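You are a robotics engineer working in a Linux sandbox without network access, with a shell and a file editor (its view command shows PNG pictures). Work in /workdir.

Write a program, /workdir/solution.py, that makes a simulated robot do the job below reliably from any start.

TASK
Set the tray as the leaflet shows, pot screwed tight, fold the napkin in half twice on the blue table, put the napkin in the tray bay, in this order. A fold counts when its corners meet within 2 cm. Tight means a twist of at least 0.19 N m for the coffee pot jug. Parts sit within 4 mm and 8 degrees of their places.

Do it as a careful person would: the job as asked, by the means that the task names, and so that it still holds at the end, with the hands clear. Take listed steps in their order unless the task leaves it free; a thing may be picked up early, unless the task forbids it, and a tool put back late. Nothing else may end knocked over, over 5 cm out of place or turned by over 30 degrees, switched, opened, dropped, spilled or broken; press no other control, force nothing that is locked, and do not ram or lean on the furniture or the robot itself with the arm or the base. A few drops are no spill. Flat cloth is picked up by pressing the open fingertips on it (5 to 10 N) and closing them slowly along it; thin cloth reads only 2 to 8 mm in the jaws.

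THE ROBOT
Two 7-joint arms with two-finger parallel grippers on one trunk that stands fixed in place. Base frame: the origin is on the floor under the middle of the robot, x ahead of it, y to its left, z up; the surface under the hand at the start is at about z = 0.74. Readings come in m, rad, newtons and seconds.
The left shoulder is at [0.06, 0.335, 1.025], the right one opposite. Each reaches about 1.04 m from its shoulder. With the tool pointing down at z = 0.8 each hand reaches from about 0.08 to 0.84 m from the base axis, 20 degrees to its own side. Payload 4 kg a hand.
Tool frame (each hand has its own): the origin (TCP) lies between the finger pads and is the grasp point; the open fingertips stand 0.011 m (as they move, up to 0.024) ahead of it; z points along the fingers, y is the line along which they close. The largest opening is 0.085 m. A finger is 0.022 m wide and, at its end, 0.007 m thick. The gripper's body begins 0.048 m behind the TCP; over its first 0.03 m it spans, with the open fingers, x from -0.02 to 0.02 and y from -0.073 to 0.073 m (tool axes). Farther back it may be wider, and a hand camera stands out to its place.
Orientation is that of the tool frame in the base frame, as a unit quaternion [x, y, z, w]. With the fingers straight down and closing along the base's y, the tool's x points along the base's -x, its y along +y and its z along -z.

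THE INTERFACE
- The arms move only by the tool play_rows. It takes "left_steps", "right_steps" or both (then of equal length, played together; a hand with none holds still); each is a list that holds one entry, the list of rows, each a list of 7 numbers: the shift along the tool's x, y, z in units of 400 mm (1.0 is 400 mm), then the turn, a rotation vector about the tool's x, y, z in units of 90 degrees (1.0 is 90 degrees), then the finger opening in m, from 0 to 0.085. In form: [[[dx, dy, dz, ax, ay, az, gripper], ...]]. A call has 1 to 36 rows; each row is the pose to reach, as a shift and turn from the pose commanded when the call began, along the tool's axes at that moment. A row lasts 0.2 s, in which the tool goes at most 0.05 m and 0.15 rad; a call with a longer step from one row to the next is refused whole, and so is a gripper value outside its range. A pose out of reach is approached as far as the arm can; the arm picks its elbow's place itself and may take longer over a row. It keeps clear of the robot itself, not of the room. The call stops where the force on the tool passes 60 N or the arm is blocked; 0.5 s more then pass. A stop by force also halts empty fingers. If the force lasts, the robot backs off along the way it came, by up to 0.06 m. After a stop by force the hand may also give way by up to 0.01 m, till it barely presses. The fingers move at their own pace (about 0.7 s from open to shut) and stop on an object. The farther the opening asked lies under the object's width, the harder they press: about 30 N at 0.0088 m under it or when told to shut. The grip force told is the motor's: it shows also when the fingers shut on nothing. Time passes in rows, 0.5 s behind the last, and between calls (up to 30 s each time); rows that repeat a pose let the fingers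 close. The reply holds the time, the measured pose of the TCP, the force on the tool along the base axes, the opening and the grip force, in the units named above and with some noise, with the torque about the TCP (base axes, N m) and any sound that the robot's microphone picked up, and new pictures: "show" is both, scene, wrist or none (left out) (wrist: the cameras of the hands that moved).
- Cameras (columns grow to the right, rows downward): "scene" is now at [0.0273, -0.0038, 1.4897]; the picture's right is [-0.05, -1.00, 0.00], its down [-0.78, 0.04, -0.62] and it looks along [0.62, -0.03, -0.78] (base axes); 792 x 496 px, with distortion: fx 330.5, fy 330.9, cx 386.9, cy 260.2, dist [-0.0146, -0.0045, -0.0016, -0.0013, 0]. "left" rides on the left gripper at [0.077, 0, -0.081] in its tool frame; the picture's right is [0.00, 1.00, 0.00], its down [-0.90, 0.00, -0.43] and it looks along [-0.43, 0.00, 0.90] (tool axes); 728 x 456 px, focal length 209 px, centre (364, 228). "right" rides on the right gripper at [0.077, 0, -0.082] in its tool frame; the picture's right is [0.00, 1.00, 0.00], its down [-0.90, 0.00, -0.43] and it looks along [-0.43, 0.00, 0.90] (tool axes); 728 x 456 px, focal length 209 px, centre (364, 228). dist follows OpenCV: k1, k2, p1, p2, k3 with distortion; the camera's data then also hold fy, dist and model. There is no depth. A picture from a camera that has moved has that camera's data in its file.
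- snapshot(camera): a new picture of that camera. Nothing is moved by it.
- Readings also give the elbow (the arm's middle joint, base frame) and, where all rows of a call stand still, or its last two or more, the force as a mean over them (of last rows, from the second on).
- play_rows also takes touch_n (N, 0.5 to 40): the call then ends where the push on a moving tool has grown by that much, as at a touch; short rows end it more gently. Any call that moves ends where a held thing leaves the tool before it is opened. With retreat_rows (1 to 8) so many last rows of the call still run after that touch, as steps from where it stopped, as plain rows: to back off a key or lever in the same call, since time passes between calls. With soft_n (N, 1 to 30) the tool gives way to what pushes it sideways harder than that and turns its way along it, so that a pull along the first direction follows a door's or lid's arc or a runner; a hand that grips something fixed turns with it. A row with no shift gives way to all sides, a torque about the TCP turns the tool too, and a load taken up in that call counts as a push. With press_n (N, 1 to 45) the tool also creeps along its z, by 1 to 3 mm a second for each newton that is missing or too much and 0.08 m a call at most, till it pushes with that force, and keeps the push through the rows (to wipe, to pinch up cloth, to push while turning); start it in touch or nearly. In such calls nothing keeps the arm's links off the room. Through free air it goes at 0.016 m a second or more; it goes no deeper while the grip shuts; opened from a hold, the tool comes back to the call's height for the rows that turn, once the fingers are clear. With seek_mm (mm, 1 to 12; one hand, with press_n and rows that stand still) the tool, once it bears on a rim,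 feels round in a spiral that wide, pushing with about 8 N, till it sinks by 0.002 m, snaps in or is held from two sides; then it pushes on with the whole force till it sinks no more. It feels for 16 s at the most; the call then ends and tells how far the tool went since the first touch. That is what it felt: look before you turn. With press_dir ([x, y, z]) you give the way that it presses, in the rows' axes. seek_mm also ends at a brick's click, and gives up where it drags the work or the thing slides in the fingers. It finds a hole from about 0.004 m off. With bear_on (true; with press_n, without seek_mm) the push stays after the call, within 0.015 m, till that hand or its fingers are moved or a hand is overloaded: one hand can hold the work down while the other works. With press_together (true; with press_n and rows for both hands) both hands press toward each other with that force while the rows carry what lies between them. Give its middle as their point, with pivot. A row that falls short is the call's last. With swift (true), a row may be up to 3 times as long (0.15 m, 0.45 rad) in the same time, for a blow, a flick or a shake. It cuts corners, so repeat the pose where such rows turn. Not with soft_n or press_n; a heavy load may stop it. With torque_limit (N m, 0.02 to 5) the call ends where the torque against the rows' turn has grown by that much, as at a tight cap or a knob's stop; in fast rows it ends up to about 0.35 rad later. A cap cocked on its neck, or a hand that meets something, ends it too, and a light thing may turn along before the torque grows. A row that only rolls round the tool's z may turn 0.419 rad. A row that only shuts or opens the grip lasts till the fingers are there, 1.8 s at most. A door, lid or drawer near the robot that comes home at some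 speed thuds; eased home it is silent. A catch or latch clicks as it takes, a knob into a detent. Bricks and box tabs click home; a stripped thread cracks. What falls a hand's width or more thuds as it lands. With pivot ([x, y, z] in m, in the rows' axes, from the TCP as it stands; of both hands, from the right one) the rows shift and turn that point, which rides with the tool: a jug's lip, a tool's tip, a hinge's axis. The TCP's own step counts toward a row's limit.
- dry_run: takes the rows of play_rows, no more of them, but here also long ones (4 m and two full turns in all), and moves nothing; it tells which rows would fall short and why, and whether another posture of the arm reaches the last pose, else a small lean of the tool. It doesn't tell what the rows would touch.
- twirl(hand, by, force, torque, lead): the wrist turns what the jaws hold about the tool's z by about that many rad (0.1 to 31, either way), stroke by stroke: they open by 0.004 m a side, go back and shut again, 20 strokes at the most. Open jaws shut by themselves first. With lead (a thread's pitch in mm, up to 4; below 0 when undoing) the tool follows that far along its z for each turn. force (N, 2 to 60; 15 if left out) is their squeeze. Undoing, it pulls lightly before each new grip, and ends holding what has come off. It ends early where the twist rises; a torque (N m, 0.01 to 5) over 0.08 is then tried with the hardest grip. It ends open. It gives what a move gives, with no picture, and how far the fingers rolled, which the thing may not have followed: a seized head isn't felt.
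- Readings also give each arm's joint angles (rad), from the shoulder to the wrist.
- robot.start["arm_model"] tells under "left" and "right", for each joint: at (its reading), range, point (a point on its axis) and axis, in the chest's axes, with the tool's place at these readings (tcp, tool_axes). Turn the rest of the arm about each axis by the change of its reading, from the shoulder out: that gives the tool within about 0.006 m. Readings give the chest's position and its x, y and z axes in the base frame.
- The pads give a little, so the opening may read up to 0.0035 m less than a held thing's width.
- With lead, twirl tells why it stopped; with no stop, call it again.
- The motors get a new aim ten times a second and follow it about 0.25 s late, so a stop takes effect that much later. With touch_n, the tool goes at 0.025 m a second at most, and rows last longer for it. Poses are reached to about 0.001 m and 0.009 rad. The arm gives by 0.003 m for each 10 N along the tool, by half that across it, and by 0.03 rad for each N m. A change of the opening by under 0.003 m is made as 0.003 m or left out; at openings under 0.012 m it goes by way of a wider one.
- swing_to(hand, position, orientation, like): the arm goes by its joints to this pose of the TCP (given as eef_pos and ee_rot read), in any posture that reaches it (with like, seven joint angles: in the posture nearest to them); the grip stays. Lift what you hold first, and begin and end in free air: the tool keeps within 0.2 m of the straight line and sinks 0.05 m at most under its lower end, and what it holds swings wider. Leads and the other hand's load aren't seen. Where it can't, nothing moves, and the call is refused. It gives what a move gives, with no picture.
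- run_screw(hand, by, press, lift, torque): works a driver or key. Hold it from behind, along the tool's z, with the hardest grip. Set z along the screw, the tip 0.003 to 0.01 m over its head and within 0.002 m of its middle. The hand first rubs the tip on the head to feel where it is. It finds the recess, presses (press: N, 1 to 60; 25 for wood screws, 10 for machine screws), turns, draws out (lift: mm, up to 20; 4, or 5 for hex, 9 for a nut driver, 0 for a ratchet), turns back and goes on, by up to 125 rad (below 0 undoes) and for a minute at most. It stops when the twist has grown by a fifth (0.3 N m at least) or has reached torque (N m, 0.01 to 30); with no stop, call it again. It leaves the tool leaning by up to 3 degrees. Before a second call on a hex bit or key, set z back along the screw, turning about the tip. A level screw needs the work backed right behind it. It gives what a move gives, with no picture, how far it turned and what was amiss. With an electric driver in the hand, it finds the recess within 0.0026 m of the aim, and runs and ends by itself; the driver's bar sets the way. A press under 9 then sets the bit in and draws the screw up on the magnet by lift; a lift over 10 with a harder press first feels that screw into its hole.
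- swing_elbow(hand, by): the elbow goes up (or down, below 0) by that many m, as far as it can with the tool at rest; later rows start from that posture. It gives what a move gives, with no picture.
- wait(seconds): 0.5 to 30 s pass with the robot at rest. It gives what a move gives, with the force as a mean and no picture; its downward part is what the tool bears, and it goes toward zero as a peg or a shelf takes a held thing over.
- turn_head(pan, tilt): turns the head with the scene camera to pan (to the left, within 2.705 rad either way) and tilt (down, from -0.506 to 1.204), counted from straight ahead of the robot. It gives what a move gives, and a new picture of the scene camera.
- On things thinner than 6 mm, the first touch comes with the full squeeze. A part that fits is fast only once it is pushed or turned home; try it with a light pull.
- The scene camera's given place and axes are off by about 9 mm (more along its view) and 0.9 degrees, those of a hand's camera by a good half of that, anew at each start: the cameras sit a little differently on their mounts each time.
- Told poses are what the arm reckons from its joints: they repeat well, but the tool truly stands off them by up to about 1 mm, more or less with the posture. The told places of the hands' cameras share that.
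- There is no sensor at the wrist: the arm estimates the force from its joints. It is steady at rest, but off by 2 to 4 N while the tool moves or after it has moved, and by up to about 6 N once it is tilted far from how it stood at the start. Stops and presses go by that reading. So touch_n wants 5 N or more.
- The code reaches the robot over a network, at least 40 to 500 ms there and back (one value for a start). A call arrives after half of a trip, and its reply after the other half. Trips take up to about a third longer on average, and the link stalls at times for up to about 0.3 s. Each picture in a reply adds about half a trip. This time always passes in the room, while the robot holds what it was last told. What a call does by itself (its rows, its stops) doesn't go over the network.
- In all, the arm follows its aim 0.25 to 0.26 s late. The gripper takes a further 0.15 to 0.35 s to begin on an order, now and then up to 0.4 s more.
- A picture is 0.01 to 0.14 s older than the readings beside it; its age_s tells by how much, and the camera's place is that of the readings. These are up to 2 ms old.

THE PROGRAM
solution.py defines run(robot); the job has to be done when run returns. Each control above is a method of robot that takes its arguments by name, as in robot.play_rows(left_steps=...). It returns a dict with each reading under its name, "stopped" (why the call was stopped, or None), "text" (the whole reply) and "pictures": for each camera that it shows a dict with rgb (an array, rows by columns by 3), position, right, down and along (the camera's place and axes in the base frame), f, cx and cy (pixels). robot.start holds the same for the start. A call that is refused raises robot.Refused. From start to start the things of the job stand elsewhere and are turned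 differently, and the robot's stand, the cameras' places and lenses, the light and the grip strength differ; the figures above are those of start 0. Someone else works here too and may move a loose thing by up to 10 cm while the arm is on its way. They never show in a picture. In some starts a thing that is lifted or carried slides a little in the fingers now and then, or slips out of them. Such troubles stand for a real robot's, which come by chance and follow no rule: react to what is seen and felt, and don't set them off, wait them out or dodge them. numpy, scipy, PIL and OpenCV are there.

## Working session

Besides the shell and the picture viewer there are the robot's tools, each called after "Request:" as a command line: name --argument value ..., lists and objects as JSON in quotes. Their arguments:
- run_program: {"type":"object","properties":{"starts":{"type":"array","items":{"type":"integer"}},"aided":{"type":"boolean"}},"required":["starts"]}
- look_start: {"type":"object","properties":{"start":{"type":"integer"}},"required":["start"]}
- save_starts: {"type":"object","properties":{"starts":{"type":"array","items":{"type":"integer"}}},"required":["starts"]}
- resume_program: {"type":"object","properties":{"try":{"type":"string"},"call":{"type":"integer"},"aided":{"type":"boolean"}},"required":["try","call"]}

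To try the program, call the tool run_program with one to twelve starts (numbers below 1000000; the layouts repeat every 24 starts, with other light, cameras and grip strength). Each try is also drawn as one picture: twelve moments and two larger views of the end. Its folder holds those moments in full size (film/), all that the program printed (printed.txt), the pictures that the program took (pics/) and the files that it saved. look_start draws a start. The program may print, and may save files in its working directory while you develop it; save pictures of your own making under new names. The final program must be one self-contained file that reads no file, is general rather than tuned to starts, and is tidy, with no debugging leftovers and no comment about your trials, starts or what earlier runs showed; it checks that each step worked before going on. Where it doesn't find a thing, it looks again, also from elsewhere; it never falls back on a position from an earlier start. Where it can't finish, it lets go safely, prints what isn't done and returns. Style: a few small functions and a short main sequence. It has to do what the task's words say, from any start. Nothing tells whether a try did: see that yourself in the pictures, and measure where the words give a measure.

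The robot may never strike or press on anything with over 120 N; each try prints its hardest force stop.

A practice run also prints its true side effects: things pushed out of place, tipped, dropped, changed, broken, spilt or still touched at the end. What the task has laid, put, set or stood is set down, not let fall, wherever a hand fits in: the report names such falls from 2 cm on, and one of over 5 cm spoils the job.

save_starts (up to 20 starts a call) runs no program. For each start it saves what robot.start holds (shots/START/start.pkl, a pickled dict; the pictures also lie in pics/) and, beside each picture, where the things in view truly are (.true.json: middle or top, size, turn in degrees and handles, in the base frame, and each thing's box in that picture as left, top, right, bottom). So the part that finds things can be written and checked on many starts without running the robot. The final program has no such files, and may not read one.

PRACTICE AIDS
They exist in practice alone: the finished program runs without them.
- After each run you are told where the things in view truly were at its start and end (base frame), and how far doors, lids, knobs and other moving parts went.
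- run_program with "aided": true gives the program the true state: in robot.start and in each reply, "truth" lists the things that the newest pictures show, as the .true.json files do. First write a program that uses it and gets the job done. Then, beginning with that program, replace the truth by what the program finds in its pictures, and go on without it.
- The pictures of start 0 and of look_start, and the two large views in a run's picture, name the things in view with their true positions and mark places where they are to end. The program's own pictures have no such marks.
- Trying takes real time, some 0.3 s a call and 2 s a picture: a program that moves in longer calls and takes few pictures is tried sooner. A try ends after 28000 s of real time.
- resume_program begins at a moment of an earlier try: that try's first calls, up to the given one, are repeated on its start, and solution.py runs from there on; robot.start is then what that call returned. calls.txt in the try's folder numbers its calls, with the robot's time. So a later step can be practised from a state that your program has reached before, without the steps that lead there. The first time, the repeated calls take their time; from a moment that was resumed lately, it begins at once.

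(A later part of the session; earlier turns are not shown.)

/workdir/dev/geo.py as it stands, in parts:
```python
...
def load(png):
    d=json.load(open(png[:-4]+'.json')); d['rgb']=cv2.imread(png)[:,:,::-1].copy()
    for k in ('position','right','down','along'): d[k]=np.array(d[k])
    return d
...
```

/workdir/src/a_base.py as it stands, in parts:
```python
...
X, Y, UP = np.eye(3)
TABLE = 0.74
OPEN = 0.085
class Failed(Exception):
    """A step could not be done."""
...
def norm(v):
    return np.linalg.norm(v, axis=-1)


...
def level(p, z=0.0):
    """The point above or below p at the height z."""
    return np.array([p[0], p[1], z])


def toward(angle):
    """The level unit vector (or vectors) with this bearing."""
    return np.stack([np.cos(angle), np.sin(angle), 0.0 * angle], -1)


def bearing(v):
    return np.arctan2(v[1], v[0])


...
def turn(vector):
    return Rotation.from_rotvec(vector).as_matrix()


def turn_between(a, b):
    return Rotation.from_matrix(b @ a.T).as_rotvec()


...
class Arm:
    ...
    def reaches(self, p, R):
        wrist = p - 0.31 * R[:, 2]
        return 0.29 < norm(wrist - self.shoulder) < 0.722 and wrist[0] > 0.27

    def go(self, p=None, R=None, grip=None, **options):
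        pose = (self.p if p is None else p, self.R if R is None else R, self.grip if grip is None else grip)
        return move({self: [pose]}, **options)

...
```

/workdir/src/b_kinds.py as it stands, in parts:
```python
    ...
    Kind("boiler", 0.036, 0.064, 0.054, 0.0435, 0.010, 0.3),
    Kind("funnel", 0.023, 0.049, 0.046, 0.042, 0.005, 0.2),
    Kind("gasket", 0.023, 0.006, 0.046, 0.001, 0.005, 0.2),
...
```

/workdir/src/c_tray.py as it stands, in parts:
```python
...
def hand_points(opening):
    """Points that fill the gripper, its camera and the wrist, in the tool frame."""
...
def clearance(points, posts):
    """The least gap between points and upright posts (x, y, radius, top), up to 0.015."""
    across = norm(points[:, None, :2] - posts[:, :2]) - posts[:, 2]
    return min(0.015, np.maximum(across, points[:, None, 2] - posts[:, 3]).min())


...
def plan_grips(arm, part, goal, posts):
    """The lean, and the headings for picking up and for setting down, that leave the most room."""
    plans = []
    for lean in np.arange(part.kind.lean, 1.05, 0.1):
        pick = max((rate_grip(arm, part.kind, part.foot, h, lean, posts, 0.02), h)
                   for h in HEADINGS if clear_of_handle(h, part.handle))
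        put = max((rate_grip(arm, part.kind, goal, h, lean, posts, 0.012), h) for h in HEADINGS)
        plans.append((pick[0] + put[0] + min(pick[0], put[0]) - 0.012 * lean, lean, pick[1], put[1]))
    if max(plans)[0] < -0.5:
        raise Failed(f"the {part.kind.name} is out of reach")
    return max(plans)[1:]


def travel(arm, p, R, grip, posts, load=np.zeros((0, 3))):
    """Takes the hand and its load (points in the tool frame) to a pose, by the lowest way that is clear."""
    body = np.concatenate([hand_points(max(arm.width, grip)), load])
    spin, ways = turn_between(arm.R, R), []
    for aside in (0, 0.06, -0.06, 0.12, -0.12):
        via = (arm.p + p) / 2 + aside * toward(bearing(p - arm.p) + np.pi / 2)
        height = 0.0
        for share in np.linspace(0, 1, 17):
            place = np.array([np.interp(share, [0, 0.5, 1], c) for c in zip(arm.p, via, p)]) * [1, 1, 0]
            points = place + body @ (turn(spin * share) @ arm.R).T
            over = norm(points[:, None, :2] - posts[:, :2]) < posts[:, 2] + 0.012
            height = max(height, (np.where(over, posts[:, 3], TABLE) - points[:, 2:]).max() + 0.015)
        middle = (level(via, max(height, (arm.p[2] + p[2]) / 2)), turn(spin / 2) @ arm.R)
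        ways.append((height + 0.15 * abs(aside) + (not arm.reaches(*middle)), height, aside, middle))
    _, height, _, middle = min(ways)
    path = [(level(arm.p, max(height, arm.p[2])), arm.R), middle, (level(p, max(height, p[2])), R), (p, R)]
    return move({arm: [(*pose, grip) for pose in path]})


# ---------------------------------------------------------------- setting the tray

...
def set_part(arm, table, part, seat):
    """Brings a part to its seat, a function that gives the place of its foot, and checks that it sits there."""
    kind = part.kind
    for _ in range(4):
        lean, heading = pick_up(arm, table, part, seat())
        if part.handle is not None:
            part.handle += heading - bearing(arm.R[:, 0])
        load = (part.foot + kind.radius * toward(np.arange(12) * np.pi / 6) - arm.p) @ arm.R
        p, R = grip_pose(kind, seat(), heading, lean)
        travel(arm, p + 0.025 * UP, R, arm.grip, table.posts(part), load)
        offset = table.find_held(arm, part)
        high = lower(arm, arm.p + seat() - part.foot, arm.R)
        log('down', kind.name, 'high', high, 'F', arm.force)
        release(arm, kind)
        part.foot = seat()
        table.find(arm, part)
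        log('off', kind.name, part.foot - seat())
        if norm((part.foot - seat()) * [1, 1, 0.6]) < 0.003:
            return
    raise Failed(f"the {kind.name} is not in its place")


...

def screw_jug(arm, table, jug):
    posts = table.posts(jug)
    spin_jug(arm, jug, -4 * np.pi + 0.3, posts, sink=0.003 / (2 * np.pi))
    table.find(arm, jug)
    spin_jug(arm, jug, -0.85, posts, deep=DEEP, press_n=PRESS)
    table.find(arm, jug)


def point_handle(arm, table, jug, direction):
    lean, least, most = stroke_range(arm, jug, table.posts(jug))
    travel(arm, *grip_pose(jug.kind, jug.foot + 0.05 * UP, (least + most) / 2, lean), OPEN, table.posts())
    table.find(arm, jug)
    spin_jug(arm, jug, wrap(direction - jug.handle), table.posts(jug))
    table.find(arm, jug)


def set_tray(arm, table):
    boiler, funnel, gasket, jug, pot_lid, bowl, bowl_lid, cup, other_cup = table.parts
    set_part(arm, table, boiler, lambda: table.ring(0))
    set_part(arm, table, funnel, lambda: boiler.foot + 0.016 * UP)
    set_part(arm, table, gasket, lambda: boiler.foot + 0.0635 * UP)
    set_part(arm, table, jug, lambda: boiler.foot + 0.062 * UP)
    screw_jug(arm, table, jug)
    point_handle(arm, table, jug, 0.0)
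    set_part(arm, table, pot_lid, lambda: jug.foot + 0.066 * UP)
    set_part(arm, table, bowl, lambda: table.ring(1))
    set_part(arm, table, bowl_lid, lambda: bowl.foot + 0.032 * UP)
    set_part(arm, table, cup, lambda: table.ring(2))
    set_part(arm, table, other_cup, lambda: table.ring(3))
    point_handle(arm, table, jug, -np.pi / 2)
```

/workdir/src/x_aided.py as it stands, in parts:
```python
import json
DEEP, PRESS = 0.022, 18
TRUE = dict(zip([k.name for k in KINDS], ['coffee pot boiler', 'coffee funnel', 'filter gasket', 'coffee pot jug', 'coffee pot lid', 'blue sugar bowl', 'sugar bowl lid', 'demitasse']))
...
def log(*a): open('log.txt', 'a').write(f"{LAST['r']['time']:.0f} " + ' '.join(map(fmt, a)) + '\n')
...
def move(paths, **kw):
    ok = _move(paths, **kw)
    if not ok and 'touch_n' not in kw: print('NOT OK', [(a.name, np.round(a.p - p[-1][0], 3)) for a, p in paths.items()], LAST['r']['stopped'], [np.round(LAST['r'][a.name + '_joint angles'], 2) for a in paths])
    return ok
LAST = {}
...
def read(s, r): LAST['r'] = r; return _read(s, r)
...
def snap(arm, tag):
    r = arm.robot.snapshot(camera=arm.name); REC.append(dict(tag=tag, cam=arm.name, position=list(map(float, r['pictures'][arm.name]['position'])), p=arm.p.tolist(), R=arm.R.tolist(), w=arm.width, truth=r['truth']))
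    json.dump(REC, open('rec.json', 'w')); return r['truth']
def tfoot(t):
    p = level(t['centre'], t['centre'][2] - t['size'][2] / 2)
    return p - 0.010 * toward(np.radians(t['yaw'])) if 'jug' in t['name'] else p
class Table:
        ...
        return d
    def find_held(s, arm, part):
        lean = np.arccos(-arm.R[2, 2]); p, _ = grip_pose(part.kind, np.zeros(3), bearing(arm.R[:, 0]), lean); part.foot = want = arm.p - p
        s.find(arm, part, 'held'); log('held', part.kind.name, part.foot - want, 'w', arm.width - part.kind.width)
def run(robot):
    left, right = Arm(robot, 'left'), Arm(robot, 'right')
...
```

```bash
cd /workdir; grep -v "^[0-9]* stroke" runs/039_start0/log.txt; grep stroke runs/039_start0/log.txt | tail -5; echo; grep -A14 "grip jug" runs/039_start2/log.txt | head -24; echo; grep -A12 -m1 "grip sugar" runs/039_start9/log.txt; echo;  grep -A8 -m1 "grip bowl lid" runs/039_start10/log.txt; grep -A2 pressed runs/039_start*/log.txt | cut -c10-
```

```text
33 leaflet [0.3 0.14 -0.75] -99
43 grip boiler lean 0.4 h 0.5236 0.3491 w 0.0001
46 held boiler [0.75 -0.53 0.51] w 0.0001
50 down boiler high 0.0007 F [0.8 -1.4 -0.8]
53 off boiler [0.5 0.5 0.5]
62 grip funnel lean 0.2 h 0.6981 0.3491 w -0.0005
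65 held funnel [0.26 0.38 0.66] w -0.0005
68 down funnel high 0.0052 F [1.3 -0.9 0.9]
71 off funnel [0 0 0.5]
81 grip gasket lean 0.2 h 0.6981 0.3491 w -0.0021
84   tilt gasket 3
84 held gasket [-0.14 -0.49 0.41] w -0.0021
88 down gasket high 0.0008 F [0.8 -0.9 0.5]
90 off gasket [0 0 -0.5]
94   handle 90 90 boiler [-81.0] z 0.74
99 grip jug lean 0.2 h 0.6981 0.3491 w -0.0014
102   handle 70 70 boiler [-81.0] z 0.833
102 held jug [-0.32 -1.2 0.85] w -0.0014
106 down jug high 0.0005 F [0.2 -2.1 -0.4]
108   handle 70 70 boiler [-80.0] z 0.808
108 off jug [-0.42 0.6 -0]
212   handle 87 87 boiler [-92.0] z 0.803
219 pressed [-1.5 -1.5 5.6] [0.03 0.16 0.19] [0.36 -0.35 -1.79] 0.0729
225   handle 38 36 boiler [-114.0] z 0.803
227   handle 36 36 boiler [-114.0] z 0.803
237   handle 0 1 boiler [-149.0] z 0.803
245 grip pot lid lean 0.3 h 0.5236 0.3491 w 0.0015
248 held pot lid [-1.01 0.09 0.05] w 0.0015
252 down pot lid high -0.0019 F [0.9 -0.8 2.1]
254 off pot lid [-0 -0.83 -2]
264 grip sugar bowl lean 0.9 h 0.6981 1.047 w -0.0012
269 held sugar bowl [-0.76 0.88 -1.54] w -0.0012
273 down sugar bowl high -0.0006 F [-0.7 -0.3 1.5]
275 off sugar bowl [-1 0 0.5]
286 grip bowl lid lean 0.4 h 0.6981 1.047 w -0.0005
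290 held bowl lid [-0.62 -0.15 -0.83] w -0.0005
294 down bowl lid high -0.0025 F [0.7 -1.4 3]
296 off bowl lid [0 -1 -3]
306 grip cup lean 0.3 h 0 0.5236 w -0.0005
309 held cup [0.11 -0.42 0.42] w -0.0005
313 down cup high 0.0005 F [0.7 -1.9 1]
315 off cup [-0.5 0 0.5]
325 grip cup lean 0.3 h -0.3491 0.6981 w -0.0018
328 held cup [-0.09 -0.3 0.15] w -0.0018
332 down cup high 0.0007 F [1.5 -1.5 0.7]
334 off cup [-0.5 0 0.5]
337   handle 1 1 boiler [-149.0] z 0.803
357   handle -90 -86 boiler [124.0] z 0.803
211 stroke 0.25 1.154 -0.1929 True w 0.0729 F [1.1 0.5 -0.5] T [-0.14 0.1 0.08]
223 stroke 0.25 1.153 -0.85 True w 0.0719 F [-5.4 -1.3 16.9] T [-0.13 -0.04 0.58]
235 stroke 0.25 1.155 -0.6283 True w 0.0729 F [1.1 -0.4 -1] T [-0.22 0.1 0.16]
345 stroke 0.25 0.9113 -1.457 True w 0.0719 F [-0.6 -0.5 2.2] T [-0.03 -0.03 0.14]
355 stroke 0.25 1.154 -0.1311 True w 0.0729 F [-0.9 -1.1 2.8] T [0.21 0.04 0.24]

91 grip jug lean 0.2 h 0.6981 0.3491 w -0.0026
93   handle -175 -159 boiler [-127.0] z 0.734
93   tilt jug 84
93 held jug [-0.03 -0.05 -0.1] w -0.0109
105 down jug high -0.0045 F [-1 0.2 0.3]
107   handle -159 -159 boiler [-127.0] z 0.734
107   tilt jug 84
107 off jug [-0.21 0.01 -0.07]
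111   handle -159 -159 boiler [-127.0] z 0.734
111   tilt jug 84
116 grip jug lean 0.2 h 0.5236 0.3491 w -0.0055
123   handle -159 -152 boiler [-127.0] z 0.734
123   tilt jug 84
128 grip jug lean 0.2 h 0.5236 0.3491 w -0.0039
130   handle -162 -158 boiler [-127.0] z 0.834
130   tilt jug 79
130 held jug [1.72 -5.75 0.5] w -0.005
134 down jug high 0.0018 F [-0.5 0.9 1]
136   handle -158 -158 boiler [-127.0] z 0.808
136   tilt jug 84
136 off jug [0.27 -2.25 -1]
145 stroke 0 1.272 -2.057 False w 0.0616 F [-2 5.1 19.3] T [0.17 -0.34 -0.06]
159 stroke 0 1.615 -2.4 True w 0.0627 F [-2.1 -0.9 0.3] T [0.12 -0.33 -0.16]
172 stroke 0 1.615 -2.4 True w 0.0627 F [-1.7 0.4 0.1] T [0.05 -0.29 -0.13]

249 grip sugar bowl lean 0.3 h 0.6981 0.8727 w -0.0012
251   tilt sugar bowl 163
251 held sugar bowl [0.02 -0.09 -0.16] w -0.006
263 down sugar bowl high -0.0044 F [-1.8 -2.5 1]
266   tilt sugar bowl 163
266 off sugar bowl [-0.17 0.18 0]
271   tilt sugar bowl 163
276 grip sugar bowl lean 0.9 h -0.5236 1.047 w -0.002
281   tilt sugar bowl 164
281 held sugar bowl [0.62 2.32 -3.12] w -0.002
284 down sugar bowl high 0.0053 F [-2.6 -2.6 0]
286   tilt sugar bowl 166
286 off sugar bowl [-1 2 5.5]

269 grip bowl lid lean 0.3 h 0.3491 1.222 w -0.0001
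274   tilt bowl lid 1
274 held bowl lid [-1.13 0.09 -1.15] w -0.0001
279 down bowl lid high -0.0031 F [1.8 0.6 0.3]
281 off bowl lid [1 -1 -5]
290 grip bowl lid lean 0.5 h 1.047 1.047 w -0.0005
292 held bowl lid [0.12 -0.32 0.71] w -0.0005
295 down bowl lid high -0.0038 F [0.9 -0.6 1.5]
298 off bowl lid [0 0 -5]
start0/log.txt:219 pressed [-1.5 -1.5 5.6] [0.03 0.16 0.19] [0.36 -0.35 -1.79] 0.0729
start0/log.txt-223 stroke 0.25 1.153 -0.85 True w 0.0719 F [-5.4 -1.3 16.9] T [-0.13 -0.04 0.58]
start0/log.txt-225   handle 38 36 boiler [-114.0] z 0.803

start10/log.txt:200 pressed [-3.6 0.1 5.5] [0.12 -0.07 -0.09] [0.1 0.38 -1.24] 0.0733
start10/log.txt-204 stroke 0 0.6481 -0.85 True w 0.0733 F [-5.1 0.3 17.2] T [0.1 -0.06 0.52]
start10/log.txt-208   handle -63 -56 boiler [-95.0] z 0.803

start13/log.txt:191 pressed [-4.8 -1.4 5] [0.31 0.19 0.25] [1.15 0.6 -0.08] 0.0711
start13/log.txt-195 stroke 0.35 1.267 -0.85 True w 0.0707 F [-7.3 -3.9 19] T [0.13 0.34 0.99]
start13/log.txt-197   handle 41 44 boiler [-40.0] z 0.803

start2/log.txt:218 pressed [-4.6 -0.9 7] [-0.14 -0.42 -0.12] [1.32 -0.08 -0.6] 0.0643
start2/log.txt-222 stroke 0.45 0.3929 -0.6939 True w 0.0643 F [-3.4 1.6 9.7] T [-0.06 -0.23 0.07]
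start2/log.txt:232 pressed [-3 -0.4 7.7] [-0.03 0 -0.35] [0.52 0.44 1.5] 0.0669
start2/log.txt-233 stroke 0.45 1.399 -0.1561 True w 0.0669 F [-4.1 -3.9 13.6] T [0.12 -0.17 0.03]
start2/log.txt-236   handle 103 67 boiler [-128.0] z 0.734

start3/log.txt:209 pressed [-1 -0.7 3.2] [0.06 0.06 -0.08] [0.75 -0.55 -0.36] 0.0725
start3/log.txt-213 stroke 0.1 1.053 -0.85 True w 0.072 F [-3.9 -3.1 19.1] T [-0.07 0.04 0.57]
start3/log.txt-216   handle 23 29 boiler [-151.0] z 0.803

start9/log.txt:205 pressed [-1.1 -3.3 7.2] [0.13 0.11 0.26] [0.33 0.19 -0.06] 0.072
start9/log.txt-209 stroke 0.1 1.291 -0.85 True w 0.0712 F [-1.9 -2.2 18.8] T [-0.2 -0.11 0.65]
start9/log.txt-211   handle 38 42 boiler [122.0] z 0.803
```

```bash
cd /workdir; grep -n -B3 -A2 "left the tool" runs/039_start2/calls.txt | head -12 | cut -c1-330; grep -n -B3 -A2 "left the tool" runs/039_start9/calls.txt | cut -c1-330; sed -n 44,52p runs/039_start2/calls.txt | cut -c1-200; ls runs/039_start2 runs/039_start2/film; python - <<'E'
import json,numpy as np
for s,n in ((2,'jug'),(9,'sugar bowl')):
    R=json.load(open(f'runs/039_start{s}/rec.json'))
    k=[i for i,r in enumerate(R) if r['tag']=='held '+n][0]
    for r in R[k-1:k+1]: print(r['tag'],np.round(r['p'],3),r['w'],[(t['centre'],t['tilt']) for t in r['truth'] if t['name'].endswith(n)])
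E
```

```text
44 74.1 s play_rows
45 77.2 s play_rows
46 77.3 s snapshot
47 78.7 s play_rows
48 80.5 s play_rows
49 82.4 s play_rows
50 82.5 s snapshot
51 86.7 s play_rows
52 86.9 s snapshot
runs/039_start2:
calls.txt
film
film.png
log.txt
pics
printed.txt
rec.json
solution.py

runs/039_start2/film:
00_0s.png
01_23s.png
02_48s.png
03_66s.png
04_82s.png
05_118s.png
06_140s.png
07_179s.png
08_215s.png
09_256s.png
10_323s.png
11_362s.png
find jug [0.43  0.014 0.864] 0.0851 [([0.422, 0.011, 0.775], 0)]
held jug [ 0.494 -0.006  0.903] 0.0621 [([0.453, -0.059, 0.769], 84)]
find sugar bowl [0.554 0.131 0.826] 0.0701 [([0.556, 0.132, 0.758], 0)]
held sugar bowl [0.553 0.129 0.944] 0.044 [([0.572, 0.044, 0.764], 163)]
```

View /workdir/runs/039_start2/film.png

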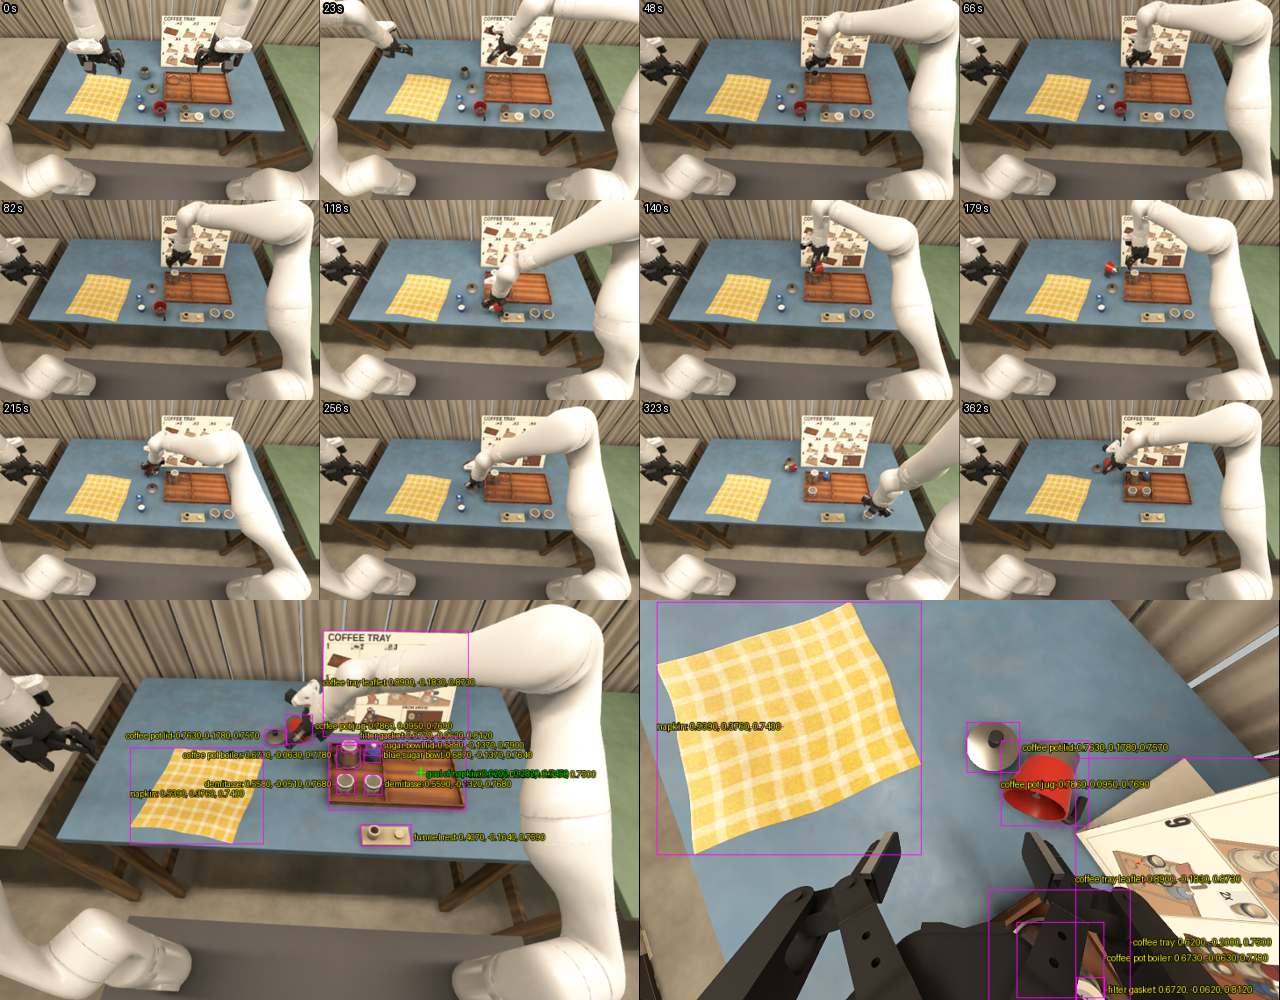

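```bash
cd /workdir; python - <<'E'
s=open('src/c_tray.py').read()
a=s.index('def travel('); b=s.index('# ---------------------------------------------------------------- setting the tray')
s=s[:a]+'''def lowest_clear(points, posts, gap):
    """How far points must be raised to pass the table and the posts by `gap`."""
    posts = posts[norm(posts[:, :2] - points[:, :2].mean(0)) < 0.25]
    over = norm(points[:, None, :2] - posts[:, :2]) < posts[:, 2] + 0.011
    return (np.where(over, posts[:, 3], TABLE).max(1, initial=TABLE) - points[:, 2]).max() + gap


def travel(arm, p, R, grip, posts, load=None):
    """Takes the hand to a pose clear of the posts; with a load (points in the tool frame), low and slowly."""
    body = hand_points(max(arm.width, grip))
    body, gap, step = (body, 0.035, 0.04) if load is None else (np.r_[body, load], 0.012, 0.025)
    spin, across = turn_between(arm.R, R), toward(bearing(p - arm.p) + np.pi / 2)
    shares = np.linspace(0, 1, 3 + int(max(norm(p - arm.p) / (0.7 * step), norm(spin) / 0.12)))
    axes, ways = [turn(spin * share) @ arm.R for share in shares], []
    for bow in (0, 0.05, -0.05, 0.1, -0.1, 0.16, -0.16):
        for wave in (0, 0.04, -0.04):
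            aside = bow * np.sin(np.pi * shares) + wave * np.sin(2 * np.pi * shares)
            track = arm.p + np.outer(shares, p - arm.p) + np.outer(aside, across)
            track[:, 0] = np.maximum(track[:, 0], min(arm.p[0], p[0], 0.55))
            need = np.array([lowest_clear(level(q) + body @ S.T, posts, gap) for q, S in zip(track, axes)])
            keep = [0, -1] if load is not None else slice(None)
            need[keep] = np.maximum(need[keep], track[keep, 2])
            need = ndimage.maximum_filter1d(need, 3)
            track[:, 2] = (need - 1.5 * norm(track[:, None, :2] - track[:, :2])).max(1)
            cost = track[:, 2].mean() + 0.2 * norm(np.diff(track, axis=0)).sum()
            ways.append((cost + sum(not arm.reaches(q, S) for q, S in zip(track, axes)), track))
    track = min(ways, key=lambda way: way[0])[1]
    if load is not None: log('carry', arm.p, 'heights', ' '.join(str(int(1e3 * (z + (load @ arm.R.T)[:, 2].min() - TABLE))) for z in track[:, 2]))
    return move({arm: [(q, S, grip) for q, S in zip([*track, p], axes + [R])]}, step=step)


'''+s[b:]
s=s.replace("jug.foot + 0.066 * UP","jug.foot + 0.064 * UP").replace("bowl.foot + 0.032 * UP","bowl.foot + 0.029 * UP")
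s=s.replace("""        travel(arm, p + 0.025 * UP, R, arm.grip, table.posts(part), load)
""","""        if not travel(arm, p + 0.018 * UP, R, arm.grip, table.posts(part), load) and arm.width < kind.width - 0.0045:
            table.lost(arm, part)
            continue
""")
s=s.replace("up to 0.015.","up to 0.012.").replace("return min(0.015,","return min(0.012,").replace("- 0.012 * lean","- 0.015 * lean")
s=s.replace("    screw_jug(arm, table, jug)\n    point_handle(arm, table, jug, 0.0)\n","    if SCREW: screw_jug(arm, table, jug)\n    point_handle(arm, table, jug, 0.0)\n").replace("    point_handle(arm, table, jug, -np.pi / 2)","    if SCREW: point_handle(arm, table, jug, -np.pi / 2)")
open('src/c_tray.py','w').write(s)
s=open('src/x_aided.py').read()
s=s.replace("DEEP, PRESS = 0.022, 18","DEEP, PRESS, SCREW = 0.022, 18, False")
s=s.replace("print('NOT OK', [","print('NOT OK', LAST['r']['time'], [")
s=s.replace("    def find_held(","""    def lost(s, arm, part):
        p = arm.p.copy(); arm.go(level(arm.p, max(arm.p[2], 0.9)), grip=OPEN); T = [t for t in snap(arm, 'lost') + arm.robot.snapshot(camera='scene')['truth'] if t['name'] == TRUE[part.kind.name]]
        t = min(T, key=lambda t: norm(tfoot(t) - level(p, 0.75))); print('LOST', part.kind.name, 'from', np.round(part.foot, 3), 'hand', np.round(p, 3), 'now', t['centre'], 'tilt', t['tilt'])
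        part.foot = tfoot(t)
        if t['tilt'] > 20: raise Failed('toppled')
    def find_held(""")
s=s.replace("log('held', part.kind.name, part.foot - want, 'w', arm.width - part.kind.width)","log('held', part.kind.name, part.foot - want, 'w', arm.width - part.kind.width)\n        if norm(part.foot - want) > 0.0025: print('SLID', part.kind.name, np.round((part.foot - want) * 1e3, 1))")
open('src/x_aided.py','w').write(s)
s=open('src/b_kinds.py').read()
s=s.replace('0.046, 0.042, 0.005','0.046, 0.0435, 0.005')
open('src/b_kinds.py','w').write(s)
E
cat src/a_base.py src/b_kinds.py src/c_tray.py src/x_aided.py > solution.py; python -c "import solution"
```

```text
(no output)
```

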